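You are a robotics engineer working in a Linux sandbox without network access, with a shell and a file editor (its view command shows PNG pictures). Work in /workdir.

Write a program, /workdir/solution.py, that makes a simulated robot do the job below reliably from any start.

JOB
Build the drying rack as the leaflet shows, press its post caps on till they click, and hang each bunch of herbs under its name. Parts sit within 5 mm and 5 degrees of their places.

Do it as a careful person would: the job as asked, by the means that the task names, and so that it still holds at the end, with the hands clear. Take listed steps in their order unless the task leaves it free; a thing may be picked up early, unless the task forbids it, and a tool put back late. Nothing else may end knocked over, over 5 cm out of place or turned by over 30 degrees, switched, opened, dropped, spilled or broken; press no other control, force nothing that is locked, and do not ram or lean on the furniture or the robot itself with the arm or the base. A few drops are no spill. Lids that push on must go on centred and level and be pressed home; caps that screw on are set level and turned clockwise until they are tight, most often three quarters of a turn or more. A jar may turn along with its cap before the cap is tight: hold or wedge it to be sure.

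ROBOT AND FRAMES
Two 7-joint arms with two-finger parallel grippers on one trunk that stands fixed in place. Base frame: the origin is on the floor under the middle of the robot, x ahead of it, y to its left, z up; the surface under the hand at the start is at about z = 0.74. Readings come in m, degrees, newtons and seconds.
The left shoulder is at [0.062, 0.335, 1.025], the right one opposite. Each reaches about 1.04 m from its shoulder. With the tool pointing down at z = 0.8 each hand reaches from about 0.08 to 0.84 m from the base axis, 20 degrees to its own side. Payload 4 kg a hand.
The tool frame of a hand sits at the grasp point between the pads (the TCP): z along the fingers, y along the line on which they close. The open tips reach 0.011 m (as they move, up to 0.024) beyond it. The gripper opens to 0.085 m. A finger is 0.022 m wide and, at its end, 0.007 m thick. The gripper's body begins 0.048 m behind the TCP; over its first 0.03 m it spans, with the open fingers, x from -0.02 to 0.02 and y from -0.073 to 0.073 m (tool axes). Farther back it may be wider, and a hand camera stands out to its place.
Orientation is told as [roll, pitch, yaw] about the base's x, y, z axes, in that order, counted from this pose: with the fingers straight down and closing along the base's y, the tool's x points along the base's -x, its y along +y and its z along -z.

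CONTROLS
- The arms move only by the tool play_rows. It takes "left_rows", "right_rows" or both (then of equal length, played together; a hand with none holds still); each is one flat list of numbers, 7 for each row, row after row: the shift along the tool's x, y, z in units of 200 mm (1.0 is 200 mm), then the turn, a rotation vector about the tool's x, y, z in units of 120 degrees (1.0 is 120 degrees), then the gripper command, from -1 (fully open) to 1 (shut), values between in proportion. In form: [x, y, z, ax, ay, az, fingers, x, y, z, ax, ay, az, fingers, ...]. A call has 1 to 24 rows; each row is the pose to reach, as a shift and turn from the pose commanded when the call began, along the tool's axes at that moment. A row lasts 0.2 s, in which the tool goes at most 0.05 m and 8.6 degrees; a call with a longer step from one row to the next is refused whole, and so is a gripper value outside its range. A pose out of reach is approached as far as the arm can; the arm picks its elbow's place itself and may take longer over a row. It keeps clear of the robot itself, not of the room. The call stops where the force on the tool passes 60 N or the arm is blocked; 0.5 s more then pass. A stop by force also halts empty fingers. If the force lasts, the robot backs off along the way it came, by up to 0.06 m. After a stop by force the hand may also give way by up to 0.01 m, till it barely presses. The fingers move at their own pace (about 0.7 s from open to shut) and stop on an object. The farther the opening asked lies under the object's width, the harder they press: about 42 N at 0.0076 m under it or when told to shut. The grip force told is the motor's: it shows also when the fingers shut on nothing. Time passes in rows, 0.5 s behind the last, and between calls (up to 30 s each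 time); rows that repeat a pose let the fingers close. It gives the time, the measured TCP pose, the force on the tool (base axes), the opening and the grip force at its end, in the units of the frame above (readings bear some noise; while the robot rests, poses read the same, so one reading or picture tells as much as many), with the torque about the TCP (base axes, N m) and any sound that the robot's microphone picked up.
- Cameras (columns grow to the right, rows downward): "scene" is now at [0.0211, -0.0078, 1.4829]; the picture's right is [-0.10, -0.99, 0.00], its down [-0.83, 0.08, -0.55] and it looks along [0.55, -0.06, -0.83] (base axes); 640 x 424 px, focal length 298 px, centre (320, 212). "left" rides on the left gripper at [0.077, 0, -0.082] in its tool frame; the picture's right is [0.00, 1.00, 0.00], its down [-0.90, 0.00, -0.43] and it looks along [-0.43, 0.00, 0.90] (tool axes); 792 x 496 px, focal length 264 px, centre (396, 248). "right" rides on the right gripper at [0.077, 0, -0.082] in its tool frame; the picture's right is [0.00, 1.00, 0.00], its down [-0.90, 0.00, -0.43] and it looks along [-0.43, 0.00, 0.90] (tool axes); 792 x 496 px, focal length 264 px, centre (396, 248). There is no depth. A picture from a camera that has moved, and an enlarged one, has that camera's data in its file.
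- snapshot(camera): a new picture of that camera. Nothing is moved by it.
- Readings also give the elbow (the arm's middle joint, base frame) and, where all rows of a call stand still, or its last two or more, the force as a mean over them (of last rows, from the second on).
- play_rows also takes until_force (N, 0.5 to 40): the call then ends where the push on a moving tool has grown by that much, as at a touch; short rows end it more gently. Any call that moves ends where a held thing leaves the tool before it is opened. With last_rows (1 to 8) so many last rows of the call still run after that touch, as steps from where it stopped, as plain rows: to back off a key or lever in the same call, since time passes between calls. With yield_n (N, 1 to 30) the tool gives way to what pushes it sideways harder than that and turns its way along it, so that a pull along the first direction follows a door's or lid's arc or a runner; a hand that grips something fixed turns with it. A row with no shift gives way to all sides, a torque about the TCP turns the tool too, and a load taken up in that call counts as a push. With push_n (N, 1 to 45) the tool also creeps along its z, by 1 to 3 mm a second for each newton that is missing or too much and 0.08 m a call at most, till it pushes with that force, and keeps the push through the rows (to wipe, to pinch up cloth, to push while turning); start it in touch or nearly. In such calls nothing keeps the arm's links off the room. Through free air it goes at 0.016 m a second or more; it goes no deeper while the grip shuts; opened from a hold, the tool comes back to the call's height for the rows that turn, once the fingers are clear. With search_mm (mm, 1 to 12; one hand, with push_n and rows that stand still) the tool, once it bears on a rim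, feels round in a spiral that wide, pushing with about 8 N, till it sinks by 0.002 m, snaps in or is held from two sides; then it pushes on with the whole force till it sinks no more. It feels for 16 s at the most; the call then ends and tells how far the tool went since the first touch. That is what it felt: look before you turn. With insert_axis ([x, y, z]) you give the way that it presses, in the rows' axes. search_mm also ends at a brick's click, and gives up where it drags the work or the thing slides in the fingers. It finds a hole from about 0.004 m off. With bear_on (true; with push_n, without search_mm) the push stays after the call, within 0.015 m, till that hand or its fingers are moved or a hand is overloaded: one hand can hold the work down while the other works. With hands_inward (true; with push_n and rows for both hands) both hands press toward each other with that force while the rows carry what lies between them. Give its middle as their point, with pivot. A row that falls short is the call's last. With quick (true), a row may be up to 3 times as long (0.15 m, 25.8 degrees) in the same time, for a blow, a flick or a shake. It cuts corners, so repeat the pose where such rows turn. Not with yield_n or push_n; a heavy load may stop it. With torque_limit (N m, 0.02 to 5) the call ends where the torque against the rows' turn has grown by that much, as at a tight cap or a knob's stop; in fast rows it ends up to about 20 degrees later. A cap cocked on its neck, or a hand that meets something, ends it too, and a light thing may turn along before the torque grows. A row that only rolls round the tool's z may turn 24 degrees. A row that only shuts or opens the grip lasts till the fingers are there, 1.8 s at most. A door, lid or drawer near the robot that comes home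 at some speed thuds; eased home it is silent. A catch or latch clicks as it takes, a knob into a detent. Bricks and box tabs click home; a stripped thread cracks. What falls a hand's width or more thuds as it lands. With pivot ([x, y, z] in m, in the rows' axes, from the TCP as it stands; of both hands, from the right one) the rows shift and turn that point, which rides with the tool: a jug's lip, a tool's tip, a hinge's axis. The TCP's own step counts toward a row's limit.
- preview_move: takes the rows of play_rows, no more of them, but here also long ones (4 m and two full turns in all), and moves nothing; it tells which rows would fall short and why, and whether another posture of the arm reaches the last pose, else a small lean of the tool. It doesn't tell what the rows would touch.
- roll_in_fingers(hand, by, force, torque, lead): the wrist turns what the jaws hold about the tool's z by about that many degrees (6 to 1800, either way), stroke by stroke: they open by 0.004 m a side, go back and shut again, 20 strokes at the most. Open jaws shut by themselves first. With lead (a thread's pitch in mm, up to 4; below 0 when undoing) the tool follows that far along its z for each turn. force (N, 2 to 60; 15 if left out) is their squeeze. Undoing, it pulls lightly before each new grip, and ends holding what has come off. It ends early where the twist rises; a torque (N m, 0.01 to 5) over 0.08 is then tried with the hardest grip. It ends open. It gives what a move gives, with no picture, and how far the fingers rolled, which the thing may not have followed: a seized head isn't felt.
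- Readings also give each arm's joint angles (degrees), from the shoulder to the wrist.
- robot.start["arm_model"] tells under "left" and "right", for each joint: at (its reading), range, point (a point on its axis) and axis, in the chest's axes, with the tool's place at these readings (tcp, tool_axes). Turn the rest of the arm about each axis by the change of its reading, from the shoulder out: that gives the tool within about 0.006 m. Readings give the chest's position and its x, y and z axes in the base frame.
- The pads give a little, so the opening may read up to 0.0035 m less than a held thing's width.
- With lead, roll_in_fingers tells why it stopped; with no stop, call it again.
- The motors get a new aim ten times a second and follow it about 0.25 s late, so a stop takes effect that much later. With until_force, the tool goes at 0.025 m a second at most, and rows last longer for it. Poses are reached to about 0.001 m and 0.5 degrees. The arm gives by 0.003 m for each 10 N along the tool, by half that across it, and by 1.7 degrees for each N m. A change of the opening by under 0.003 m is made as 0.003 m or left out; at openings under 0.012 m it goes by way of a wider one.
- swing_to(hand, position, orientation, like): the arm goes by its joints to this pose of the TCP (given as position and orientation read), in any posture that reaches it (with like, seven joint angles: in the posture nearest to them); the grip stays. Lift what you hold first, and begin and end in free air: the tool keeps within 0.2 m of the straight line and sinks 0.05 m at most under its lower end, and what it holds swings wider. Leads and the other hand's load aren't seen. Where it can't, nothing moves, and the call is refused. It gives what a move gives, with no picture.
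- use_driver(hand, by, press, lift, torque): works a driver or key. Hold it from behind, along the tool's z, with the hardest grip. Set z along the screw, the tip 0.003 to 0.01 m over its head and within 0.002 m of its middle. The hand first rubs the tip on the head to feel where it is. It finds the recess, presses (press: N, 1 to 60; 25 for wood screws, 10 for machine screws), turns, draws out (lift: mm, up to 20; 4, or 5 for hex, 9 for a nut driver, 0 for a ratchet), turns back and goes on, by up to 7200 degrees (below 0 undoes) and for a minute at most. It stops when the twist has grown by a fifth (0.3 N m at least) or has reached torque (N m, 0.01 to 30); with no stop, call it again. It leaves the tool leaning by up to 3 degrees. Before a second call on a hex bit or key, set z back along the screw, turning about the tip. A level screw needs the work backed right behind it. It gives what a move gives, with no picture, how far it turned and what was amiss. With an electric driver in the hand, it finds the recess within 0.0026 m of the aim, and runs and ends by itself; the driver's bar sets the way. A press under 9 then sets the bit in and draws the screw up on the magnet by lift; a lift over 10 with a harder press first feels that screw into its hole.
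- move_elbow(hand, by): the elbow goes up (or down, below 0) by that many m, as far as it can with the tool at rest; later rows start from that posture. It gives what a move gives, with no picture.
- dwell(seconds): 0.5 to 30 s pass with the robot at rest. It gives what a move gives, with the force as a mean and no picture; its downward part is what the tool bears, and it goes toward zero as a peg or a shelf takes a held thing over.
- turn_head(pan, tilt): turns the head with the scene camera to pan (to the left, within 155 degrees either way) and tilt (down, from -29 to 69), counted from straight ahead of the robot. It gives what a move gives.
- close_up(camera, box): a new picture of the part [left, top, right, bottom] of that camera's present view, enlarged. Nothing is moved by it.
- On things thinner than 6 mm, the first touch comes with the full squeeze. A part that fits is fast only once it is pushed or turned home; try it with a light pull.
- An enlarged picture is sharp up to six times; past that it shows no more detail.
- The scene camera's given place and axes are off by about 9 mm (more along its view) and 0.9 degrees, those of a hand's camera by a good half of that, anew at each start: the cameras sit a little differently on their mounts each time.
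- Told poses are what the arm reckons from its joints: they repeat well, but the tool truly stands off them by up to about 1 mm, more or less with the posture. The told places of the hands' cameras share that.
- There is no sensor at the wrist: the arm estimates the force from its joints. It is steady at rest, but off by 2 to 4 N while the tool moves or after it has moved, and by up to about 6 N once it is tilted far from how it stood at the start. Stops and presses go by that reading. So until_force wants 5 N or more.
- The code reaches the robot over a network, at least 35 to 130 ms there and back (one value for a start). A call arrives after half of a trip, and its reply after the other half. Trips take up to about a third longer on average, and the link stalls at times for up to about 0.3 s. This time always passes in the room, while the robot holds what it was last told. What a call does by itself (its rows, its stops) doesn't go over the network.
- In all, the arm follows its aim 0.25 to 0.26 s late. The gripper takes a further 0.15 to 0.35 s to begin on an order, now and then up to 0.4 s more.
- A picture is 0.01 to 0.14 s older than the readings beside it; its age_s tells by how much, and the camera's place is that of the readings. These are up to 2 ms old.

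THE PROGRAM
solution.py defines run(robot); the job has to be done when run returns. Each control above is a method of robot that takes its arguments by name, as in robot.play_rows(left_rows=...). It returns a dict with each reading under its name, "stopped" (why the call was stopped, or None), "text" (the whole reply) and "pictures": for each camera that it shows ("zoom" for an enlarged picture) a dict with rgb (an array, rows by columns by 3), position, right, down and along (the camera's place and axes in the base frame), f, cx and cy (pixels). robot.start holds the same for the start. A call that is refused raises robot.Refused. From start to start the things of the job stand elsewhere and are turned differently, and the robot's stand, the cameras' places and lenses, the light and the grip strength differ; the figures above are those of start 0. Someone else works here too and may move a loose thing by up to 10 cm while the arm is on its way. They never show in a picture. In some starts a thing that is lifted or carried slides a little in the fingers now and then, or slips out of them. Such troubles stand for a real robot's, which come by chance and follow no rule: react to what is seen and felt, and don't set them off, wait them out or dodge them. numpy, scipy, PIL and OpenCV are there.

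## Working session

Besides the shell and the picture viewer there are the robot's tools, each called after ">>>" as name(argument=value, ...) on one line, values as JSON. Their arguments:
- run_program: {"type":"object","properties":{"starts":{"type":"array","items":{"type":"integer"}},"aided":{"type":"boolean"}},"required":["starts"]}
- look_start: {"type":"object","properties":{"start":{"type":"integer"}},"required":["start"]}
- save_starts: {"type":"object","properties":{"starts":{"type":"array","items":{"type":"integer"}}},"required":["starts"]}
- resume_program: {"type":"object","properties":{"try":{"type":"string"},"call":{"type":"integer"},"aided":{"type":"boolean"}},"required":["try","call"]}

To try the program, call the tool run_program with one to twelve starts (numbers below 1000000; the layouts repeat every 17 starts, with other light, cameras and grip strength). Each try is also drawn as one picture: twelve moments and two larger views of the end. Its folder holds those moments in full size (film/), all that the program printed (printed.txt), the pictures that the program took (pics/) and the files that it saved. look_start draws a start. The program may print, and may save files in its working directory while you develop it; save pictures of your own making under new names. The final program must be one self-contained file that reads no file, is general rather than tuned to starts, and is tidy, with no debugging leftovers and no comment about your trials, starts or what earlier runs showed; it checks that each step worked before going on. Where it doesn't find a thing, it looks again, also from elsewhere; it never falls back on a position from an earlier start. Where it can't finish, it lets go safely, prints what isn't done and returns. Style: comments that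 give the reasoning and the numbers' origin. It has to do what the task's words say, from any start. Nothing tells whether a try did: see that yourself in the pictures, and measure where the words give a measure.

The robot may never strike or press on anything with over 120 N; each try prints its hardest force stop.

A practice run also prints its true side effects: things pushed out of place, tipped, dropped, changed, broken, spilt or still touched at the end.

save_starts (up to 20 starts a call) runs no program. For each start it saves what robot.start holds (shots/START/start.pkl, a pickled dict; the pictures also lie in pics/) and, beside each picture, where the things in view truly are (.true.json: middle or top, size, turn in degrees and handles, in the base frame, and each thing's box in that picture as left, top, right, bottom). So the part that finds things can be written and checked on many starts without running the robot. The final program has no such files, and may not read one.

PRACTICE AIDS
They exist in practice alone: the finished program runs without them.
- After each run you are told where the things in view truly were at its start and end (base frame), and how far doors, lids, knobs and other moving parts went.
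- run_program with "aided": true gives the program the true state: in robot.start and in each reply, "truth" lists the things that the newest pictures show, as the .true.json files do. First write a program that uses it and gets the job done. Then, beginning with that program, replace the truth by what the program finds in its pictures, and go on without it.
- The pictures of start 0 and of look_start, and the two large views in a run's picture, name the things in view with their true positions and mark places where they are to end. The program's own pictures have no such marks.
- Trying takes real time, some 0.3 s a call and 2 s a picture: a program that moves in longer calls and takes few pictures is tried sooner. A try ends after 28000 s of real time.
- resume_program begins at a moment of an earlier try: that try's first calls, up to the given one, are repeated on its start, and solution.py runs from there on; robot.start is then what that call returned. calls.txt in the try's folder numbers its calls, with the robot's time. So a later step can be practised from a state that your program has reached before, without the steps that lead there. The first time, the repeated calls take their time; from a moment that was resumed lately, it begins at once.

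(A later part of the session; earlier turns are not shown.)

```bash
cd /workdir; cat src/80_build.py
```

```text
# ---------------------------------------------------------------- building

class Builder(Handler):
    """Does the leaflet's steps."""

    def __init__(self, robot):
        super().__init__(robot)
        self.seats = leaflet()

    @property
    def base(self):
        return self.bench.of(BASE)[0]

    def built(self):
        return [p for p in self.bench.parts if p.seat]

    def open_seats(self):
        return [seat for seat in self.seats if seat not in [p.seat for p in self.bench.parts]]

    def set_rack(self, T):
        self.base.T = T
        for part in self.built():
            part.T = T @ part.seat.T
        self.reserve(T)

    def reserve(self, T):
        """Marks the room of a finished rack at T, with 8 mm to spare since it shifts a little."""
        self.bench.reserved = [(seat.kind.bulk + [[-8 * MM], [8 * MM]], T @ seat.T) for seat in self.seats]

    def ways_in(self, seat, rack=None):
        """For each way round that a part fits its seat, its poses from 40 mm before the joint."""
        rack = self.base.T if rack is None else rack
        return [[rack @ T @ turned for T in (seat.before(seat.depth + 0.04), seat.before(0), seat.T)] for turned in seat.turns]

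    def seats_for(self, part):
        """The seats that a loose part may still take."""
        if part.kind is not BUNCH:
            return [seat for seat in self.open_seats() if seat.kind is part.kind]
        # Each label has its herb's colour. Pairing all six at once cancels how much paler the labels are.
        bunches, weights = self.bench.of(BUNCH), (0.7, 1, 2)
        unlike = cdist(np.array([b.colour for b in bunches]) * weights, self.bench.of(RAIL)[0].colour * weights, "sqeuclidean")
        return [self.seats[-6:][linear_sum_assignment(unlike)[1][bunches.index(part)]]]

    def set_aside(self, part, site=None, keep_off=False):
        seats = self.seats_for(part)
        self.lay_aside(part, self.ways_in(seats[0], site), self.seats.index(seats[-1]), keep_off)

    # ---- the base

    def find_front(self):
        """Looks for the pale lettering on the long side of the base that faces the robot more."""
        base = self.base
        if base.T[:3, 1] @ base.middle < 0:
            base.T = base.T @ turn(Z, 180)
        for _ in range(2):
            camera = self.visit(apply(base.T, (0, -0.055, 0.009)), [base.T[:3, 1] - steep * Z for steep in (1, 1.7, 2.5)], 0.2)
            if camera:
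                x, z = np.meshgrid(np.arange(-45, 45, 0.5), np.arange(4, 15, 0.5))
                points = apply(base.T, np.column_stack([x.ravel(), np.full(x.size, -55), z.ravel()]) * MM)
                light = colours([camera.look(points)], points, self.bench.shapes([base]))[:, 0]
                if np.isfinite(light).mean() > 0.4:
                    contrast = np.ptp(np.nanpercentile(light, (30, 95)))
                    note("lettering", contrast)  # dev
                    base.T, base.checked = base.T @ turn(Z, 0 if contrast > 0.4 else 180), True
                    return
            base.T = base.T @ turn(Z, 180)
        raise Trouble("neither long side of the base can be seen")

    def place_base(self):
        """Slides the base to where both arms can build on it, with its front to the robot."""
        shoulders = [hand.chain.shoulder for hand in self.hands]
        for _ in range(12):
            base = self.base
            if not base.checked:
                self.find_front()
            if unfitness(*base.T[:2, 3], heading(base.T[:, 0]), shoulders, 0) == 0:
                return self.set_rack(base.T)
            path = slide_path(self.bench, base, shoulders)
            swept = np.any([self.bench.plan.outline(BASE, T, 2 * MM) for T in straight(path, 0.01, 3)], axis=0)
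            in_way = [p for p in self.bench.resting([base]) if (self.bench.covered([p], 0) & swept).any()]
            note("path", len(path), path[-1][:2, 3], heading(path[-1][:, 0]), [p.kind.name for p in in_way])  # dev
            if in_way:
                self.clear_away(min(in_way, key=lambda p: p.kind is RAIL), path[-1], swept)
            else:
                self.slide(base, path)
        raise Trouble("the base does not get to its place")

    def clear_away(self, part, site, swept):
        """Takes a part out of the base's way. The long rail seldom has a place to go before the
        posts are off the table, so one hand keeps it till then."""
        self.reserve(site)
        if part.kind is not RAIL:
            return self.set_aside(part, site, swept)
        grasps = self.grasps(part, part.T, self.hands[:1]) or self.grasps(part, part.T, self.hands[1:])
        if not grasps:
            raise Trouble("no hand can take the rail")
        self.take(part, grasps[0])

    def slide(self, base, path):
        """Draws the base along as much of the path as one grip allows. It is too heavy to be
        lifted by one end."""
        for share in (1, 0.7, 0.45, 0.25):
            stretch = [shift(z=1 * MM) @ T for T in path[:max(2, round(share * len(path)))]]
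            grasps = self.grasps(base, base.T, self.free_hands(), slide=stretch)
            if grasps:
                break
        else:
            if len(self.free_hands()) == 2:
                raise Trouble("no hand can slide the base")
            return self.free_both()
        hand, planned = grasps[0].hand, base.T
        self.take(base, grasps[0], [T @ inv(grasps[0].grip) for T in stretch])
        if apart(planned, base.T)[0] < 5 * MM:
            hand.follow([T @ inv(hand.grip) for T in stretch + [shift(z=-1 * MM) @ stretch[-1]]], 0.008, 2.0)
        self.let_go(hand)
        view = self.overlook(base.middle, 0.3)
        if not (view and self.bench.confirm(base, [view])):
            self.bench.lose(base)
            raise Trouble("the base is not where it was drawn to")

    def free_both(self):
        for hand in self.hands:
            if hand.load:
                self.set_aside(hand.load)

    def make_room(self):
        """Moves the parts that no hand could get at once the rack stands beside them."""
        for part in self.bench.resting([self.base]):
            if not self.grasps(part, part.T, self.hands, later=self.seats.index(self.seats_for(part)[-1]), enough=1):
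                self.set_aside(part)

    # ---- building a part in

    def rack_guess(self, seat, mm):
        """The guess for the rack as it stands level on the table, going by its edges near a seat."""
        shape = Shape.joined([(BASE.shape, np.eye(4))] + [(p.kind.shape, p.seat.T) for p in self.built() if p.kind is not BUNCH])
        T = shift(*self.base.T[:2, 3], self.bench.level) @ turn(Z, heading(self.base.T[:, 0]))
        return Guess(shape, T, spread((mm, mm, 0.7), (0.15, 0.15, mm / 3)), T @ pose(seat.joints.mean(0)),
                     lambda points: cdist(points, seat.joints).min(1) < 0.1)

    def measure(self, hand, seat, watcher=None, mm=1.5):
        """Finds the held part and the rack in the same pictures, so that the cameras' errors cancel."""
        part, pads = hand.load, hand.tool @ shift(z=0.015)
        joints = apply(self.base.T, seat.joints)
        near = apply(hand.tool @ hand.grip @ inv(seat.before(seat.depth)), seat.joints)
        points = np.vstack([p + 0.04 * np.vstack([np.eye(3), -np.eye(3)]) for p in np.vstack([joints, near, pads[:3, 3]])])
        views = [camera.look(points) for camera in (hand.camera, watcher) if camera]
        others = self.bench.shapes([self.base] + self.built())
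        best = None
        # The pads fix a part's place across them; along them it may have slid and turned.
        for slid, turned, moved in ((0.8, 1.0, mm), (4.0, 6.0, 5.0)):
            held = Guess(part.kind.shape, hand.tool @ hand.grip, spread((slid, 0.6, slid), (0.7, turned, 0.7)), pads)
            rack = self.rack_guess(seat, moved)
            cameras = {watcher: Guess(None, np.eye(4), spread(0.7, 0.1), np.eye(4))} if watcher else {}
            fit([held, rack], [copy.copy(v) for v in views], others, cameras)
            if best is None or held.share + rack.share > best[0].share + best[1].share + 0.12:
                best = held, rack
            if min(held.share, rack.share) > 0.6:
                break
        held, rack = best
        note("measure", seat.name, held.share, rack.share, untwist(inv(pads) @ held.T @ inv(hand.tool @ hand.grip) @ pads) / spread(1, 1),  # dev
             untwist(inv(self.base.T @ pose(seat.joints.mean(0))) @ rack.T @ pose(seat.joints.mean(0))) / spread(1, 1))  # dev
        hand.grip = inv(hand.tool) @ held.T
        self.set_rack(rack.T)

    def build_in(self, hand, seat, goal):
        part = hand.load
        turned = min(seat.turns, key=lambda R: apart(self.base.T @ seat.T @ R, goal)[1])

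        def tool(short):
            return self.base.T @ seat.before(short) @ turned @ inv(hand.grip)

        def way():
            return self.base.T[:3, :3] @ seat.way

        def left():
            return (tool(0) - hand.tool)[:3, 3] @ way()

        def push(to, step=1.5 * MM):
            """Pushes on till that far from home. A stop after some progress may be mere friction."""
            for _ in range(4):
                before = left()
                if not hand.feel((before - to) * way(), 7, step) or before - left() < 2.5 * MM:
                    break
            note("pushed", to / MM, left() / MM, hand.read("wrist_force"))  # dev
            return left() < max(to, 0) + 2 * MM

        self.travel(hand, [tool(seat.depth + 0.04), tool(0), shift(z=-seat.drop) @ tool(0)])
        self.measure(hand, seat, mm=2.0)
        hand.go(tool(seat.depth + 0.012), 0.012)
        self.measure(hand, seat, mm=0.7)
        hand.hone(tool(seat.depth + 0.004), apply(inv(tool(seat.depth)) @ self.base.T, seat.joints.mean(0)))
        if seat.kind is SCREEN:
            done = push(seat.depth - 0.045) and push(0.008, 5 * MM) and push(-0.002)
        elif seat.kind is CAP:
            done = push(-0.001)
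            hand.camera.look()  # dev
            for force in (12, 12, 12):
                hand.feel(0.008 * way(), force, 0.7 * MM)
                note("press", left() / MM, hand.read("wrist_force"), self.body.reading["text"][-300:], list(self.body.reading))  # dev
            done = True
        else:
            done = push({KEY: -0.003, BUNCH: 0}.get(seat.kind, -0.002))
        hand.camera.look()  # dev
        if not done:
            raise Trouble(f"{seat.name} stops {left() / MM:.0f} mm short")
        if seat.drop:
            hand.go(shift(z=-seat.drop) @ hand.tool, 0.004)
        self.let_go(hand)
        part.seat = seat
        self.set_rack(self.base.T)
        hand.camera.look()  # dev

    def fill(self, seat):
        """Takes the handiest part for a seat, and builds it in."""
        parts = [p for p in self.bench.resting() if not p.seat and seat in self.seats_for(p)]
        options = [(grasp, part) for part in parts
                   for grasp in self.grasps(part, part.T, self.free_hands(), self.ways_in(seat), True)[:1]]
        if not options:
            if len(self.free_hands()) < 2:
                self.free_both()
            else:
                self.set_aside(parts[0])
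            return
        grasp, part = min(options, key=lambda option: option[0].cost)
        note("fill", seat.name, grasp.hand.name, grasp.cost, part.middle)  # dev
        self.take(part, grasp)
        self.build_in(grasp.hand, seat, grasp.goal)

    def advance(self):
        """Does whatever comes next, going by how things stand."""
        for hand in self.hands:
            if hand.emptied:
                part, hand.load = hand.load, None
                part.T = hand.tool @ hand.grip
                self.bench.lose(part)
        self.recover()
        if not self.built():
            self.place_base()
            self.make_room()
        seat = self.open_seats()[0]
        if seat.kind is not POST:
            self.free_both()
        self.fill(seat)

    def work(self):
        if not self.bench.parts:  # dev
            self.survey()
        troubles = 0
        while self.open_seats():
            checkpoint(self)  # dev
            try:
                self.advance()
            except Trouble as trouble:
                note("TROUBLE", trouble)  # dev
                troubles += 1
                if troubles > 0:
                    raise


def run(robot):
    builder = Builder(robot)
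    builder.work()
```

```bash
cd /workdir; cat src/50_hand.py src/55_holds.py
```

```text
# ---------------------------------------------------------------- the robot

DOWN = turn(Y, 180)  # the tool at orientation [0, 0, 0]
OPEN = 0.085


class Trouble(Exception):
    """A step did not go as planned."""


class Body:
    """The robot with its latest readings."""

    def __init__(self, robot):
        self.robot, self.reading = robot, robot.start
        self.hands = [Hand(self, "left"), Hand(self, "right")]
        self.scene = Camera(self, "scene")

    def call(self, control, **arguments):
        reply = getattr(self.robot, control)(**arguments)
        if "time" in reply:  # a picture comes without readings
            self.reading = reply
            for hand in self.hands:
                hand.tool = hand.read_tool()
        return reply


class Camera:
    """A camera on a hand or on the head, with the correction of its told place."""

    def __init__(self, body, name, hand=None):
        self.body, self.name, self.hand = body, name, hand
        self.mount = np.eye(4)
        self.table = None  # the bare table's colour in this camera
        self.first = View(self, body.robot.start["pictures"][name])
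        self.told = inv(self.carrier()) @ self.first.T

    def carrier(self):
        return self.hand.tool if self.hand else np.eye(4)

    @property
    def on_tool(self):
        return self.told @ self.mount

    def place(self):
        return self.carrier() @ self.on_tool

    def correct(self, change, views):
        self.mount = self.mount @ change
        for view in views:
            if view.camera is self:
                view.T = view.T @ change

    def look(self, points=None):
        """A new view: the whole picture, or as enlarged as will still show the points."""
        whole, box = self.first.size, None
        if points is not None:
            uv = np.clip(self.first.project(points, self.place())[0], 0, whole)
            size = whole * max((np.ptp(uv, axis=0) / whole).max() * 1.1, 1 / 6)  # sharp up to six times
            if size[0] < 0.8 * whole[0]:
                corner = np.clip((uv.min(0) + uv.max(0) - size) / 2, 0, whole - size)
                box = [int(v) for v in np.r_[corner, corner + size]]
        reply = self.body.call("close_up", camera=self.name, box=box) if box else self.body.call("snapshot", camera=self.name)
        picture = reply["pictures"]["zoom" if box else self.name]
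        if self.hand:  # the arm may have settled since its last reading
            self.hand.tool = camera_pose(picture) @ inv(self.told)
        else:
            self.told = camera_pose(picture)
        return View(self, picture, self.mount, self.blocked())

    def blocked(self):
        """A test for what the robot hides from this camera as it stands now."""
        balls = np.vstack([h.limbs(h.q)[0] if h is self.hand else h.balls(h.q, False)[0] for h in self.body.hands])
        if not self.hand:
            return lambda points, eye: behind(balls, points, eye)
        into, fingers = inv(self.hand.tool), finger_boxes(self.hand.width)
        return lambda points, eye: behind(balls, points, eye) | hidden(fingers, apply(into, points), apply(into, eye))


class Hand:
    """One arm with its gripper. load is the part it holds, grip that part's pose in the tool
    frame, and gripped the opening that was read on it."""

    def __init__(self, body, name):
        self.body, self.name = body, name
        start = body.reading
        self.chain = Chain(start["arm_model"][name], pose(start["chest position"], np.array(start["chest axes"]).T))
        self.side = np.sign(self.chain.shoulder[1])
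        self.opening, self.load, self.grip, self.gripped = OPEN, None, None, 0.0
        self.tool = self.read_tool()
        self.camera = Camera(body, name, self)

    def read(self, what):
        return np.array(self.body.reading[f"{self.name}_{what}"])

    def read_tool(self):
        R = Rotation.from_euler("xyz", self.read("orientation"), degrees=True).as_matrix()
        return pose(self.read("position"), R) @ DOWN

    @property
    def q(self):
        return self.read("joint angles")

    @property
    def width(self):
        return float(self.read("width"))

    @property
    def emptied(self):
        """Whether its load has slipped out, so that the fingers have closed further."""
        return self.load is not None and self.width < self.gripped - 3.5 * MM

    @property
    def other(self):
        return self.body.hands[self is self.body.hands[0]]

    def limbs(self, q):
        """Upper arm and forearm as balls, for each posture."""
        shoulder, elbow, wrist = self.chain.forward(q)[1][:, [1, 3, 5]].transpose(1, 0, 2)
        centres = [a + t * (b - a) for a, b, count in ((shoulder, elbow, 6), (elbow, wrist, 5))
                   for t in np.arange(1, count + 1) / count]
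        return np.concatenate([np.stack(centres, axis=1), np.full((len(elbow), len(centres), 1), 0.062)], axis=2)

    def balls(self, q, loaded=True):
        """The whole arm as balls, with what it holds, for each posture."""
        balls = hand_balls(self.width if self.load else max(self.width, self.opening))
        if self.load and loaded:
            balls = np.vstack([balls, placed(self.load.kind.balls, self.grip)[0]])
        return np.concatenate([self.limbs(q), placed(balls, self.chain.forward(q)[0])], axis=1)

    # ---- moves along a given way

    def play(self, poses, **options):
        """One call's rows through these poses of the TCP. Returns why it stopped, or None."""
        moves = [untwist(inv(self.tool) @ T) for T in poses]
        rows = [[*(x[:3] / 0.2), *(np.degrees(x[3:]) / 120), 1 - 2 * self.opening / OPEN] for x in moves]
        stopped = self.body.call("play_rows", **{f"{self.name}_rows": np.ravel(rows).tolist()}, **options)["stopped"]
        if self.emptied:
            raise Trouble(f"the {self.load.kind.name} slipped out of the {self.name} hand")
        return stopped

    def follow(self, poses, step=0.045, degrees=8.0):
        """Goes through poses in free air, by at most these steps a row."""
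        for rows in paced([self.tool] + list(poses), step, degrees):
            stopped = self.play(rows)
            if stopped or stride(self.tool, rows[-1], 0.01, 3) > 1:
                raise Trouble(f"the {self.name} arm fell short of its way ({stopped})")

    def go(self, T, step=0.025):
        self.follow([T], step, 6.0)

    def hone(self, T, point=(0, 0, 0), tolerance=0.25 * MM):
        """Goes to T, and corrects until the readings put a point of the tool frame where it
        belongs. The wrist has 0.6 degrees of play, so a smaller turn is made up for by a shift."""
        for _ in range(4):
            error = apply(T, point) - apply(self.tool, point)
            if apart(self.tool, T)[1] > 0.7:
                self.go(T, 0.01)
            elif np.linalg.norm(error) > tolerance:
                self.go(pose(error) @ self.tool, 0.01)

    def feel(self, move, force, step=1.5 * MM):
        """Creeps by move, or until the push grows by force. Tells whether it met something. A stop
        takes 0.25 s, so at 1.5 mm a row the arm (0.3 mm per N) presses some 6 N harder."""
        poses = straight([self.tool, pose(move) @ self.tool], step, 2)[1:]
        return any(self.play(poses[i:i + 24], until_force=force) for i in range(0, len(poses), 24))

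    def fingers(self, opening):
        """Opens or shuts the fingers; a single row lasts till they are there."""
        self.opening = float(np.clip(opening, 0, OPEN))
        self.play([self.tool])

    # ---- moves by a way of its own

    def ways(self, poses, obstacles):
        """Postures at the first pose from which straight moves reach the others, with their strains."""
        q = self.chain.postures(poses[0])[:10] if self.chain.stretch(poses) < 1 else []
        return self.usable(q, poses, obstacles) if len(q) else (np.zeros((0, 7)), np.zeros(0))

    def usable(self, q, poses, obstacles):
        steps, strain = self.chain.trace(q, straight(poses))
        clear = obstacles.gap(self.limbs(steps.reshape(-1, 7))).reshape(len(steps), -1).min(0) > 0.005
        strain = strain + (steps[0, :, 5] < 0)  # to bend the wrist the other way takes a swing
        good = clear & np.isfinite(strain)
        return np.atleast_2d(q)[good], strain[good]

    def route(self, goal, obstacles):
        """Postures that lead clear of the obstacles to the goal when joined by even turns of the
        joints, or None. They are picked from postures above both ends and nearer the robot."""
        ends = np.array([self.q, goal])
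        mixed = ends[0] + np.array([0, 0, 0.3, 0.5, 0.7, 1, 1])[:, None] * (ends[1] - ends[0])
        seeds, targets = [], []
        for q, T in zip(mixed[1:-1], self.chain.forward(mixed[1:-1])[0]):
            for back, out, up in itertools.product((0, 0.1, 0.2), (0, 0.15), (0, 0.07, 0.15, 0.25, 0.35)):
                seeds.append(q)
                targets.append(shift(-back, out * self.side, up) @ T)
        vias, arrived = self.chain.solve(np.array(targets), seeds)
        gaps = obstacles.gap(self.balls(ends))
        vias = vias[arrived & np.isfinite(self.chain.strain(vias)) & (obstacles.gap(self.balls(vias)) > 0.03)]
        nodes = np.vstack([ends, vias])
        places = self.chain.forward(nodes)[0][:, :3, 3]
        lengths = cdist(nodes, nodes) + 200 * cdist(places, places) + 15  # degrees; a corner costs 15
        checked = set()
        for _ in range(150):
            before = dijkstra(lengths, indices=0, return_predecessors=True)[1]
            chain = [1]
            while before[chain[-1]] >= 0:
                chain.append(before[chain[-1]])
            if chain[-1] != 0:
                return None
            for a, b in zip(chain, chain[1:]):
                if (a, b) not in checked:
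                    path = joint_path(nodes[[a, b]])
                    # 25 mm all along, but no more near an end than that end has itself.
                    near = cdist(self.chain.forward(path)[0][:, :3, 3], places[:2])
                    if (obstacles.gap(self.balls(path)) < np.minimum(0.025, (gaps - 2 * MM + near / 4).min(1))).any():
                        lengths[a, b] = lengths[b, a] = np.inf
                        break
                    checked.add((a, b))
            else:
                return nodes[chain[::-1]]
        return None

    def travel(self, poses, obstacles):
        """Goes round the obstacles to the first pose, in a posture fit for straight moves to the others."""
        goals, strains = self.ways(poses, obstacles)
        order = np.argsort(strains + np.linalg.norm(goals - self.q, axis=1) / 150)[:3]
        routes = [nodes for nodes in (self.route(goals[i], obstacles) for i in order[:2]) if nodes is not None]
        if not routes:
            raise Trouble(f"the {self.name} arm finds no way")
        for nodes in routes:
            tools = list(self.chain.forward(joint_path(nodes))[0][1:-1]) + poses[:1]
            # Rows leave the elbow to the arm; they will do if it then arrives as fit as planned.
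            steps, strain = self.chain.trace(self.q, tools)
            then = self.usable(steps[-1], poses, obstacles)[1]
            clear = obstacles.gap(self.limbs(steps[:, 0])).min() > 0.005
            if np.isfinite(strain[0]) and clear and len(then) and then[0] < strains[order[0]] + 0.8:
                note("rows", self.name, len(nodes), "to", steps[-1, 0], "strain", then[0], strains[order[0]])  # dev
                return self.follow(tools)
        note("swing", self.name, len(routes[0]), self.q, "to", routes[0][-1], strains[order[0]])  # dev
        for q in joint_path(routes[0], 70)[1:]:
            self.swing(q)
        self.go(poses[0])

    def swing(self, q):
        T = self.chain.forward(q)[0][0] @ DOWN
        angles = Rotation.from_matrix(T[:3, :3]).as_euler("xyz", degrees=True)
        try:
            self.body.call("swing_to", hand=self.name, position=T[:3, 3].tolist(), orientation=angles.tolist(), like=q.tolist())
        except self.body.robot.Refused as refusal:
            raise Trouble(f"the {self.name} arm cannot swing ({refusal})") from refusal


def joint_path(nodes, step=4):
    """Postures at most step degrees apart along even turns from node to node."""
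    parts = [np.linspace(a, b, int(np.abs(b - a).max() / step) + 2)[1:] for a, b in zip(nodes, nodes[1:])]
    return np.vstack([nodes[:1]] + parts)


# ---------------------------------------------------------------- how the parts are held, and where they go

class Hold:
    """How a kind of part is held. places are (point between the pads in mm, closing axis or None
    for a round part, width in mm). For building it in, the fingers must lean towards the part's
    axis along by (least, best, most) degrees. camera is what it costs to have the camera on the
    side that this axis points to, and on the other. The tips stay floor mm above the table."""

    def __init__(self, places, along, lean, camera=(0, 0), floor=1.2):
        self.places, self.along, self.lean, self.camera, self.floor = places, along, lean, camera, floor * MM

    def grips(self, T, level):
        """Every way to take a part that lies at T, as (its pose in the tool frame, width, lean)."""
        for point, axis, width in self.places:
            if axis is not None:
                closings = [T[:3, :3] @ axis]
            else:
                closings = [unit(np.cross(T[:3, 2], Z))] if abs(T[2, 2]) < 0.7 else [X, Y, unit(X + Y), unit(X - Y)]
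            p = apply(T, np.array(point) * MM)
            for closing, flip, lean in itertools.product(closings, (0, 180), np.arange(-45, 46, 7.5)):
                if abs(closing[2]) < 0.3:
                    tool = turn(Z, heading(closing) + 90 + flip) @ DOWN @ turn(Y, lean)
                    ahead = tool[:3, 2]
                    lowest = level + self.floor + 11 * MM * np.hypot(*ahead[:2])  # a leaning pad's corner dips
                    tool[:3, 3] = p + ahead * (min(0.01, (lowest - p[2]) / ahead[2]) - tip_reach(width * MM))
                    yield inv(tool) @ T, width * MM, lean

    def awkwardness(self, grip):
        """How ill a grip suits building the part in; infinite if it won't do."""
        side, _, ahead = grip[:3, :3] @ self.along
        least, best, most = self.lean
        lean = np.degrees(np.arcsin(np.clip(ahead, -1, 1)))
        return ((lean - best) / 20) ** 2 + self.camera[int(side < 0)] if least <= lean <= most else np.inf


# The leans keep the hand off the rack and let its camera see the joint.
HOLDS = {
    BASE: Hold([((x, 0, 27), axis, 44) for x in (-POST_X, POST_X) for axis in (X, Y)], X, (-90, 0, 90), floor=20.5),
    POST: Hold([((0, 0, 118), axis, 20) for axis in (X, Y)], -Z, (12, 30, 48), (0, np.inf)),
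    KEY: Hold([((0, -17, 0), X, 20), ((0, -17, 0), Z, 12)], Y, (18, 30, 40), (np.inf, 0)),
    SCREEN: Hold([((0, y, 8), Y, 8) for y in (-41, 41)], X, (-16, 0, 16), floor=5),
    RAIL: Hold([((0, 0, 9), Y, 24)], X, (-25, 0, 25), floor=2),
    CAP: Hold([((0, 0, 11), None, 22)], -Z, (18, 35, 62), (0, 0.7)),
    BUNCH: Hold([((0, 0, -28), None, 12)], -Z, (-10, 12, 35), (0.7, 0)),
}


class Seat:
    """A place in the rack, in mm. The part goes the last depth mm along way, first meeting the
    rack at the joints, and is then lowered by drop. It may be turned by any of turns about axis."""

    def __init__(self, name, kind, place, way, depth, joints, turns=(0, 180), axis=Z, drop=0.0):
        self.name, self.kind, self.T, self.way = name, kind, pose(np.array(place) * MM), way
        self.depth, self.joints, self.drop = depth * MM, np.array(joints) * MM, drop * MM
        self.turns = [turn(axis, angle) for angle in turns]

    def before(self, distance):
        """The part's pose in the rack's frame, that far short of the end of its way in."""
        return pose(self.drop * Z - distance * self.way) @ self.T


def leaflet():
    """The seats in the leaflet's order."""
    sides = (("left", -POST_X), ("right", POST_X))
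    top, shoulder = SOCKET_FLOOR + POST_TIP, SOCKET_FLOOR + POST_SHOULDER
    tips = [(x, 0, top) for _, x in sides]
    seats = [Seat(f"the {side} post", POST, (x, 0, SOCKET_FLOOR), -Z, SOCKET_TOP - SOCKET_FLOOR, [(x, 0, SOCKET_TOP)])
             for side, x in sides]
    for name, z in zip(("lower", "upper"), SOCKET_FLOOR + np.array(KEY_HOLES)):
        seats += [Seat(f"the {name} {side} key", KEY, (x, -10, z), Y, 42, [(x, -10, z)], axis=Y) for side, x in sides]
        seats.append(Seat(f"the {name} screen", SCREEN, (0, 0, z + 6), -Z, top - z - 6, tips))
    seats.append(Seat("the rail", RAIL, (0, 0, shoulder), -Z, top - shoulder, tips, turns=(0,)))
    z = shoulder + RAIL_HEIGHT
    seats += [Seat(f"the {side} cap", CAP, (x, 0, z), -Z, top - z, [(x, 0, top)], range(0, 360, 45)) for side, x in sides]
    # The leaflet has the loops 29 mm before the rail's middle line. A loop's top corner comes to
    # rest on the peg when its middle is 7.8 mm under the peg's axis.
    z = shoulder + RAIL_HEIGHT / 2
    return seats + [Seat(f"the bunch for peg {i + 1}", BUNCH, (x, -29, z - 7.8), Y, PEG_TIP - 29, [(x, -PEG_TIP, z)], drop=7.8)
                    for i, x in enumerate(map(peg_x, range(6)))]
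```

```bash
cd /workdir; cat src/60_bench.py src/70_handling.py src/75_site.py
```

```text
# ---------------------------------------------------------------- the table and what lies on it

# The robot's own trunk with its deck, and the mast that carries its head.
TRUNK = np.array([[(-0.2, -0.42, 0), (0.13, 0.42, 0.89)], [(-0.1, -0.08, 0), (0.08, 0.08, 1.6)]])
LEAFLET_HEIGHT = 0.26


class Part:
    """One part of the kit at the pose T. Once it is built in, seat is its pose in the rack's frame."""

    def __init__(self, kind, T):
        self.kind, self.T, self.seat = kind, T, None
        self.colour = None    # of a bunch's flowers, or of each of the rail's labels
        self.checked = False  # for the base: whether its front has been told from its back

    @property
    def middle(self):
        return apply(self.T, self.kind.middle)


class Bench:
    """What is known of the table and the parts."""

    def __init__(self, body):
        self.body, self.parts, self.level = body, [], TABLE
        self.plan = self.top = None  # a grid over the table, and the cells where its top is open
        self.reserved = []           # the room that each seat of the rack will take, as (boxes, pose)
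        self.furniture = TRUNK
        self.last_seen = None        # where the part lost last had been

    def lose(self, part):
        self.parts.remove(part)
        self.last_seen = part.middle

    def of(self, kind):
        return [p for p in self.parts if p.kind is kind]

    def resting(self, without=()):
        held = [hand.load for hand in self.body.hands]
        return [p for p in self.parts if p not in held and p not in without]

    def shapes(self, without=()):
        return [(p.kind.shape, p.T) for p in self.resting(without)]

    def obstacles(self, without=(), arm=None, later=0):
        """The furniture and the parts, with an arm if one is named, and with the first seats of
        the rack as if they were filled."""
        things = [(p.kind.bulk, p.T) for p in self.resting(without)] + [(self.furniture, np.eye(4))]
        return Obstacles(things + self.reserved[:later], arm.balls(arm.q)[0] if arm else [])

    def covered(self, parts, margin):
        mask = np.zeros(self.plan.shape, bool)
        for part in parts:
            mask |= self.plan.outline(part.kind, part.T, margin)
        return mask

    def bare(self, views, plan):
        """The cells in wide stretches (50 cm2) of bare table."""
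        mask = colours(views, plan.points(self.level), of="things").reshape(plan.shape) < 0.3
        patches = label(binary_opening(mask, iterations=2))[0]
        mask = (patches > 0) & (np.bincount(patches.ravel())[patches] * plan.cell ** 2 > 0.005)
        if not mask.any():
            raise Trouble("no table is in view")
        return mask

    def sketch(self, view):
        """Takes the table's corners from a view of the head camera. Until the parts are known,
        all that lies on it counts as 50 mm high, and its back as taken by the leaflet."""
        plan = Plan((0.15, -1.0), (1.4, 1.0), 5 * MM)
        lo, hi = np.percentile(plan.point(np.argwhere(self.bare([view], plan))), (0.3, 99.7), axis=0)
        self.plan = Plan(lo - 0.04, hi + 0.04, 3 * MM)
        self.furniture = np.vstack([TRUNK, [[(lo[0], -2, 0), (2, 2, self.level + 0.05)], [(hi[0], -2, 0), (2, 2, 2)],
                                            [(lo[0] + 0.4, -2, 0), (2, (lo[1] + hi[1]) / 2, self.level + LEAFLET_HEIGHT)]]])
        return lo, hi

    def furnish(self, views):
        """Takes the open table top from the hands' views. Whatever ends it at the back, leaflet
        or wall, becomes a row of upright boxes."""
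        plan = self.plan
        seen = self.bare(views, plan) | self.covered(self.parts, 5 * MM)
        taken = binary_opening(hull(seen) & ~seen, np.ones((15, 15)))  # patches over 45 mm wide
        self.top = hull(seen) & (np.cumsum(taken, axis=0) == 0)
        ends = np.where(self.top, np.arange(plan.shape[0])[:, None], 0).max(0)
        depth = self.top.sum(0)
        inside = np.flatnonzero(depth > 0.3 / plan.cell)
        # The finger tips have to come close to the table, so its box ends 8 mm lower.
        boxes = [[(plan.point(np.argwhere(self.top).min(0))[0], -2, 0), (2, 2, self.level - 8 * MM)],
                 [(plan.point((ends.max(), 0))[0], -2, 0), (2, 2, 2)]]
        for strip in np.array_split(inside, 24):
            (x, y0, _), (_, y1, _) = plan.point([(ends[strip].min(), strip[0]), (0, strip[-1] + 1)])
            boxes.append([(x, y0, self.level), (x + 0.3, y1, self.level + LEAFLET_HEIGHT)])
        boxes[2][0] = (boxes[2][0][0], -2, self.level)  # the next table has a leaflet too
        self.furniture = np.vstack([TRUNK, boxes])

    def things(self, views):
        """A map of how surely something lies on each cell, apart from the rack."""
        standing = [(p.kind.shape, p.T) for p in self.resting() if p.seat is not None]
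        things = colours(views, self.plan.points(self.level + 0.01), standing, "things").reshape(self.plan.shape)
        return np.where(self.top, np.nan_to_num(things, nan=0.3), np.nan).astype(np.float32)

    def missing(self):
        return [kind for kind in KINDS if len(self.of(kind)) < kind.count]

    def search(self, views, tumbled=False):
        """Looks in these views for the parts that are missing; tumbled ones may lie on any side."""
        things = self.things(views)
        for kind in self.missing():
            things[self.covered(self.resting(), 4 * MM)] = 0.3
            rests = kind.rests if tumbled else kind.rests[:1]
            for T in spot(kind, rests, views, self.plan, things, self.level, self.shapes(), kind.count - len(self.of(kind))):
                part = Part(kind, T)
                part.colour = flowers(T, views) if kind is BUNCH else labels(T, views) if kind is RAIL else None
                self.parts.append(part)

    def calibrate(self, views, parts, mm):
        """Fits parts and cameras together. A hand's camera may only turn about its TCP, since it is
        already set on the pads."""
        cameras = {v.camera: Guess(None, np.eye(4), spread(0.3, 0.25), inv(v.camera.on_tool)) for v in views}
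        guesses = [lying(p.kind, p.T, mm, mm / 3, 1.5) for p in parts]
        fit(guesses, views, self.shapes(parts), cameras)
        for camera, guess in cameras.items():
            camera.mount = camera.mount @ guess.T
            note("camera", camera.name, untwist(camera.mount) / spread(1, 1), np.array([g.share for g in guesses]))  # dev
        for part, guess in zip(parts, guesses):
            part.T = guess.T
        self.level = np.median([apply(p.T, p.kind.corners)[:, 2].min() for p in parts])

    def take_stock(self, views):
        """Finds the kit in the hands' first views, and by it their cameras' places."""
        for camera, view in {v.camera: v for v in reversed(views)}.items():
            camera.correct(calibrate_on_pads(view, view.T @ inv(camera.on_tool), camera.hand.width), views)
        for view in views:
            tones(view)
        for camera, change in reconcile(views, self.plan.points(self.level + 8 * MM)[::3]).items():
            camera.correct(change, views)
            note("rough", camera.name, untwist(camera.mount) / spread(1, 1))  # dev
        self.top = hull(self.bare(views, self.plan))
        things = self.things(views)
        rough = []
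        for kind in (BASE, SCREEN):
            poses = [place @ kind.rests[0] for place in candidates(kind, kind.rests[0], self.plan, things, self.level, 4)]
            rough += [Part(kind, T) for T in sorted(poses, key=lambda T: -likeness(kind, T, views))[:kind.count]]
        if not rough:
            raise Trouble("no kit is in view")
        self.calibrate(views, rough, 3.0)
        self.search(views)
        self.calibrate(views, [p for p in self.parts if p.kind.length > 0.2] or rough, 1.0)

    def confirm(self, part, views):
        """Fits a lying part anew, and tells whether it is still there."""
        T, score = settle(part.kind, part.T, views, self.shapes([part]), 2.0, 1.0 if part.kind.length > 0.2 else 5.0)
        note("confirm", part.kind.name, score, untwist(inv(part.T) @ T) / spread(1, 1))  # dev
        if score > LIKELY:
            part.T = T
        return score > LIKELY


# ---------------------------------------------------------------- looking about, taking and laying down

class Grasp:
    """A hand's way to take a part: grip is the part's pose in the tool frame, opening how wide
    the fingers come down, and goal the pose to which the part can then be carried."""

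    def __init__(self, hand, grip, width, opening, goal, cost):
        self.hand, self.grip, self.width, self.opening, self.goal, self.cost = hand, grip, width, opening, goal, cost

    def approach(self, T):
        tool = T @ inv(self.grip)
        return [tool @ shift(z=-0.08), tool]


class Handler:
    """Moves the hands about the table, and loose parts with them."""

    def __init__(self, robot):
        self.body = Body(robot)
        self.hands, self.bench = self.body.hands, Bench(self.body)

    def free_hands(self):
        return [hand for hand in self.hands if not hand.load]

    def park(self, hand):
        """Takes a hand back beside its shoulder, where it is out of the other's way."""
        T = shift(0.32, 0.52 * hand.side, 1.08) @ turn(Z, 180 + 45 * hand.side) @ DOWN
        if apart(hand.tool, T)[0] > 0.02:
            hand.travel([T], self.bench.obstacles(arm=hand.other))

    def travel(self, hand, poses, alone=True):
        if alone:
            self.park(hand.other)
        hand.travel(poses, self.bench.obstacles(arm=hand.other))

    # ---- looking

    def visit(self, target, directions, distance, hands=None, alone=True):
        """Brings a free hand's camera to look at target along one of these directions, the
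        earlier the better. Returns the camera, or None if no hand can."""
        options = []
        for hand in hands or self.free_hands():
            obstacles = self.bench.obstacles(arm=None if alone else hand.other)
            for (rank, direction), roll in itertools.product(enumerate(unit(directions)), (0, 90, 180, 270)):
                right = unit(np.cross(direction, Z + 0.01 * X))
                eye = pose(target - distance * direction, np.array([right, np.cross(direction, right), direction]).T)
                # The target goes 10 degrees above the picture's middle, clear of the fingers.
                tool = eye @ turn(Z, roll) @ turn(X, -10) @ inv(hand.camera.on_tool)
                if obstacles.gap(placed(hand_balls(OPEN), tool))[0] > 0.025:
                    goals, strains = hand.ways([tool], obstacles)
                    options += [(s + 0.4 * rank + np.linalg.norm(q - hand.q) / 150, hand, tool) for q, s in zip(goals, strains)]
                if roll == 270 and options and min(o[0] for o in options) < 0.4 * rank + 2:
                    break
        if not options:
            return None
        _, hand, tool = min(options, key=lambda option: option[0])
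        hand.opening = OPEN
        self.travel(hand, [tool], alone)
        if hand.width < OPEN - 0.005:
            hand.fingers(OPEN)
        return hand.camera

    def overlook(self, point, distance=0.33):
        """A view from above of the table about a point, or None."""
        out = unit(np.r_[point[:2], 0])
        camera = self.visit(np.r_[point[:2], self.bench.level], [lean * out - Z for lean in (0, 0.3, 0.6, 1.0)], distance)
        return camera and camera.look()

    def survey(self):
        """Finds the table and the kit. Each hand looks twice, turned half round in between, which
        shows up how its camera sits on it."""
        bench = self.bench
        self.body.call("turn_head", pan=0, tilt=50)
        lo, hi = bench.sketch(self.body.scene.look())
        views = []
        for ahead, aside, up, attitude in ((0.09, 0.28, 0.33, DOWN), (0.2, 0.25, 0.32, turn(Z, 180) @ DOWN @ turn(Y, 25))):
            for hand in self.hands[::-1]:
                place = shift(lo[0] + ahead, (lo[1] + hi[1]) / 2 + aside * hand.side, TABLE + up)
                self.travel(hand, [place @ attitude], alone=False)
                views.append(hand.camera.look())
        bench.take_stock(views)
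        self.recover(views)
        bench.furnish(views)

    def recover(self, views=()):
        """Looks for the parts that are missing, first where one was last and then all over the table."""
        bench = self.bench
        cells = bench.plan.point(np.argwhere(bench.top))
        lo, hi = cells.min(0), cells.max(0)
        points = [lo + (hi - lo) * (u, v, 0) for u in (0.2, 0.6) for v in (0.15, 0.5, 0.85)]
        if bench.last_seen is not None:
            points = [bench.last_seen] + sorted(points, key=lambda p: np.linalg.norm(p - bench.last_seen))
        views = list(views)
        for point in points:
            if not bench.missing():
                return
            view = self.overlook(point)
            if view:
                views.append(view)
                bench.search(views[-3:], tumbled=True)
        if bench.missing():
            raise Trouble("not found: " + ", ".join(kind.name for kind in bench.missing()))

    # ---- taking

    def grasps(self, part, T, hands, onward=([],), building=False, slide=(), later=0, enough=4):
        """The best few ways to take a part that lies at T and to carry on with it: straight on
        through the poses slide, or after a free move through any one of the lists in onward."""
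        hold, options = HOLDS[part.kind], []
        obstacles = self.bench.obstacles([part], later=later)
        beyond = self.bench.obstacles([part])
        for grip, width, lean in hold.grips(T, self.bench.level):
            cost = hold.awkwardness(grip) if building else (lean / 20) ** 2 if abs(lean) <= 30 else np.inf
            if not np.isfinite(cost):
                continue
            for slack in (6 * MM, 3 * MM):
                grasp = Grasp(None, grip, width, width + 2 * slack, None, 0)
                gap = obstacles.gap(placed(hand_balls(grasp.opening), straight(grasp.approach(T), 0.01))).min()
                if gap > 3 * MM:
                    break
            if gap < 1 * MM:
                continue
            cost += 2 * max(0, 1 - gap / (8 * MM)) + (slack < 6 * MM) / 2
            before = grasp.approach(T) + [U @ inv(grip) for U in slide]
            for chain in onward:
                tools = [U @ inv(grip) for U in chain]
                loaded = tools or before[1:]
                if beyond.gap(placed(hand_balls(width + 6 * MM), straight(loaded, 0.01))).min() > 1 * MM:
                    stretches = [hand.chain.stretch(before + tools) for hand in hands]
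                    options += [(cost + 20 * max(0, stretch - 0.85), hand, grasp, chain, before, tools, cost)
                                for hand, stretch in zip(hands, stretches) if stretch < 0.99]
        found, takes = [], {}
        for _, hand, grasp, chain, before, tools, cost in sorted(options, key=lambda option: option[0]):
            if (hand, grasp) not in takes:
                takes[hand, grasp] = hand.ways(before, obstacles)
            first, strain = takes[hand, grasp]
            if len(first):
                second, more = hand.ways(tools, beyond) if tools else (first, strain)
                total = (strain + np.linalg.norm(first - hand.q, axis=1) / 300)[:, None] + more + cdist(first, second) / 150
                if total.size:
                    found.append(Grasp(hand, grasp.grip, grasp.width, grasp.opening, chain[-1] if chain else None, cost + total.min()))
            if len(found) >= enough:
                break
        return sorted(found, key=lambda grasp: grasp.cost)

    def check(self, hand, part):
        """Makes sure from a close picture that a part lies where it should."""
        corners = apply(part.T, part.kind.corners)
        if not self.bench.confirm(part, [hand.camera.look(np.vstack([corners - 0.015, corners + 0.015]))]):
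            self.bench.lose(part)
            raise Trouble(f"the {part.kind.name} is not where it lay")

    def take(self, part, grasp, then=None):
        """Shuts the fingers on a part, with a look before and after. then are the tool's poses
        that are to follow; by default the part is lifted."""
        hand, name = grasp.hand, part.kind.name
        approach = grasp.approach(part.T)
        self.travel(hand, approach + (then or [shift(z=0.05) @ approach[-1]]))
        hand.fingers(grasp.opening)
        self.check(hand, part)
        # The grip that was planned, but level and at the right height for the part as it now lies.
        grip = min((g for g, _, _ in HOLDS[part.kind].grips(part.T, self.bench.level)), key=lambda g: stride(g, grasp.grip, 0.01, 10))
        tool = part.T @ inv(grip)
        try:
            hand.follow([tool @ shift(z=-0.045), tool @ shift(z=-0.035)], 0.02)
            if hand.feel(tool[:3, 3] - hand.tool[:3, 3], 9, 3.5 * MM):
                raise Trouble(f"the fingers met something on their way to the {name}")
            hand.hone(tool, tolerance=0.6 * MM)
            hand.fingers(grasp.width - 8 * MM)  # that far under its width gives the full squeeze
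            note("took", name, hand.width / MM, float(hand.read("finger_force")), hand.read("wrist_force"))  # dev
            if not -5 * MM < hand.width - grasp.width < 3 * MM:
                raise Trouble(f"the fingers missed the {name}")
            self.check(hand, part)
        except Trouble:
            hand.fingers(max(grasp.opening, hand.width + 6 * MM) if hand.opening < grasp.opening else grasp.opening)
            hand.go(tool @ shift(z=-0.08))
            raise
        hand.load, hand.grip, hand.gripped = part, inv(hand.tool) @ part.T, hand.width
        if then is None:
            hand.go(shift(z=0.05) @ hand.tool, 0.015)

    def let_go(self, hand, back=0.07):
        """Opens the fingers by 4 mm a side and draws the hand back along them."""
        part, hand.load = hand.load, None
        part.T = hand.tool @ hand.grip
        hand.fingers(hand.gripped + 0.01)
        hand.go(hand.tool @ shift(z=-back), 0.015)

    # ---- laying down

    def free_places(self, part, keep_off):
        """Poses in which a part can lie well clear of the others and of the cells keep_off,
        those nearest to the robot's easy reach first."""
        bench, kind = self.bench, part.kind
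        taken = ~bench.top | bench.covered(bench.resting([part]), 0) | keep_off
        room = (distance_transform_edt(~taken) * bench.plan.cell).astype(np.float32)
        rest = pose(-part.middle * (1, 1, 0) - bench.level * Z) @ part.T
        places = []
        for yaw in range(0, 360, 30):
            T = turn(Z, yaw) @ rest
            least = cv2.erode(room, centred(kind, bench.plan.cell).outline(kind, T).astype(np.uint8))[::6, ::6]
            for index in np.argwhere(least > 12 * MM):
                p = bench.plan.point(6 * index, bench.level)
                cost = np.linalg.norm((p - part.middle) * (1, 1, 0)) + abs(p[0] - 0.5) + 10 * max(0, 0.03 - least[tuple(index)])
                places.append((cost, pose(p) @ T))
        return [T for _, T in sorted(places, key=lambda place: place[0])]

    def put_down(self, hand, T):
        part = hand.load
        tool = T @ inv(hand.grip)
        self.travel(hand, [shift(z=0.05) @ tool, tool])
        hand.go(shift(z=0.015) @ tool, 0.015)
        hand.feel(-0.0155 * Z, 6)
        self.let_go(hand)
        part.T = T
        self.check(hand, part)

    def lay_aside(self, part, onward, later, keep_off=False):
        """Moves a part to a free place from which it can be built in by way of onward, once
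        that many of the rack's seats are filled."""
        holder = [hand for hand in self.hands if hand.load is part]
        tried = []
        for T in self.free_places(part, keep_off):
            if any(stride(T, U, 0.06, 20) < 1 for U in tried):
                continue
            tried.append(T)
            down = [shift(z=0.05) @ T, T]
            if holder:
                tools, obstacles = [U @ inv(holder[0].grip) for U in down], self.bench.obstacles()
                able = obstacles.gap(placed(hand_balls(holder[0].width + 0.01), tools)).min() > 4 * MM and len(holder[0].ways(tools, obstacles)[0])
            else:
                able = self.grasps(part, part.T, self.free_hands(), [down], enough=2)
            if able and self.grasps(part, T, self.hands, onward, True, later=later, enough=1):
                note("aside", part.kind.name, len(tried), apply(T, part.kind.middle))  # dev
                if not holder:
                    self.take(part, able[0])
                return self.put_down((holder or [able[0].hand])[0], T)
            if len(tried) > 150:
                break
        raise Trouble(f"there is no place to lay the {part.kind.name} aside")


# ---------------------------------------------------------------- where the rack is built

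FACING = -90  # the heading of the rack's x when its front faces the robot


def unfitness(x, y, yaw, shoulders, margin):
    """How far a place of the base is from being fit for building, in metres; 0 if it is. With
    its fingers down a hand gets a screen over the posts up to 0.7 m from its shoulder, and with
    them level it needs 0.5 m of room before the pegs."""
    reach = np.max([np.hypot(x - s[0], y - s[1]) for s in shoulders], axis=0)
    return (np.maximum(0, reach - 0.7 + margin) + np.maximum(0, 0.5 + margin - x)
            + np.maximum(0, np.radians(np.abs(wrap(yaw - FACING)) - 15) * 0.3 + 2 * margin))


def slide_path(bench, base, shoulders):
    """Poses along which the base can slide to a fit place, over as little as may be of the other
    parts. It is the cheapest way through a lattice of places (9 mm) and headings (5 degrees)."""
    (x, y), yaw = base.T[:2, 3], heading(base.T[:, 0])
    plan, every = bench.plan, 3
    # Costs per cell covered: the rail is soon lifted, other parts are best given a wide berth.
    loose = [p for p in bench.resting([base]) if p.kind is not RAIL]
    costs = 50.0 * ~bench.top + bench.covered(loose, 4 * MM) + 0.005 * bench.covered(loose, 0.018)
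    costs += 0.002 * bench.covered(bench.resting(loose + [base]), 6 * MM)
    touch = bench.covered(loose, 4 * MM) * 1.0
    swing = wrap(FACING - yaw)
    yaws = yaw + 5 * np.arange(np.floor(min(swing, 0) / 5) - 3, np.ceil(max(swing, 0) / 5) + 4)
    start = np.rint(plan.index((x, y))).astype(int)
    rows, columns = (np.unique(np.clip(s + every * np.arange(*span), s % every, n - 1 - (n - 1 - s) % every))
                     for s, span, n in zip(start, ((-42, 10), (-24, 25)), plan.shape))
    stamps = [centred(BASE, plan.cell).outline(BASE, turn(Z, a)).astype(np.float32) for a in yaws]
    cost, touch = (np.array([cv2.filter2D(m, -1, stamp)[np.ix_(rows, columns)] for stamp in stamps]) for m in (costs, touch))
    cost += 1 + 30 * (touch > 0.5)
    nodes = np.arange(cost.size).reshape(cost.shape)
    tails, heads, lengths = [], [], []
    for step in itertools.product((-1, 0, 1), repeat=3):
        if step > (0, 0, 0):
            a, b = (nodes[tuple(slice(max(0, s * d), n + min(0, s * d)) for d, n in zip(step, nodes.shape))].ravel() for s in (1, -1))
            tails, heads = tails + [a], heads + [b]
            lengths.append(np.linalg.norm(step) * (cost.flat[a] + cost.flat[b]) / 2)
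    graph = csr_matrix((np.concatenate(lengths), (np.concatenate(tails), np.concatenate(heads))), shape=(cost.size,) * 2)
    first = nodes[np.abs(yaws - yaw).argmin(), np.searchsorted(rows, start[0]), np.searchsorted(columns, start[1])]
    total, before = dijkstra(graph, False, first, True)
    grid = np.meshgrid(yaws, x + (rows - start[0]) * plan.cell, y + (columns - start[1]) * plan.cell, indexing="ij")
    node = np.argmin(total + 5 * cost.ravel() + 1e5 * unfitness(grid[1], grid[2], grid[0], shoulders, 0.018).ravel())
    way = [node]
    while way[-1] != first:
        way.append(before[way[-1]])
    way = np.array([g.flat[way[::-1]] for g in grid]).T
    way[1:-1] = (way[:-2] + way[1:-1] + way[2:]) / 3
    return [shift(px, py, base.T[2, 3]) @ turn(Z, a) for a, px, py in way]
```

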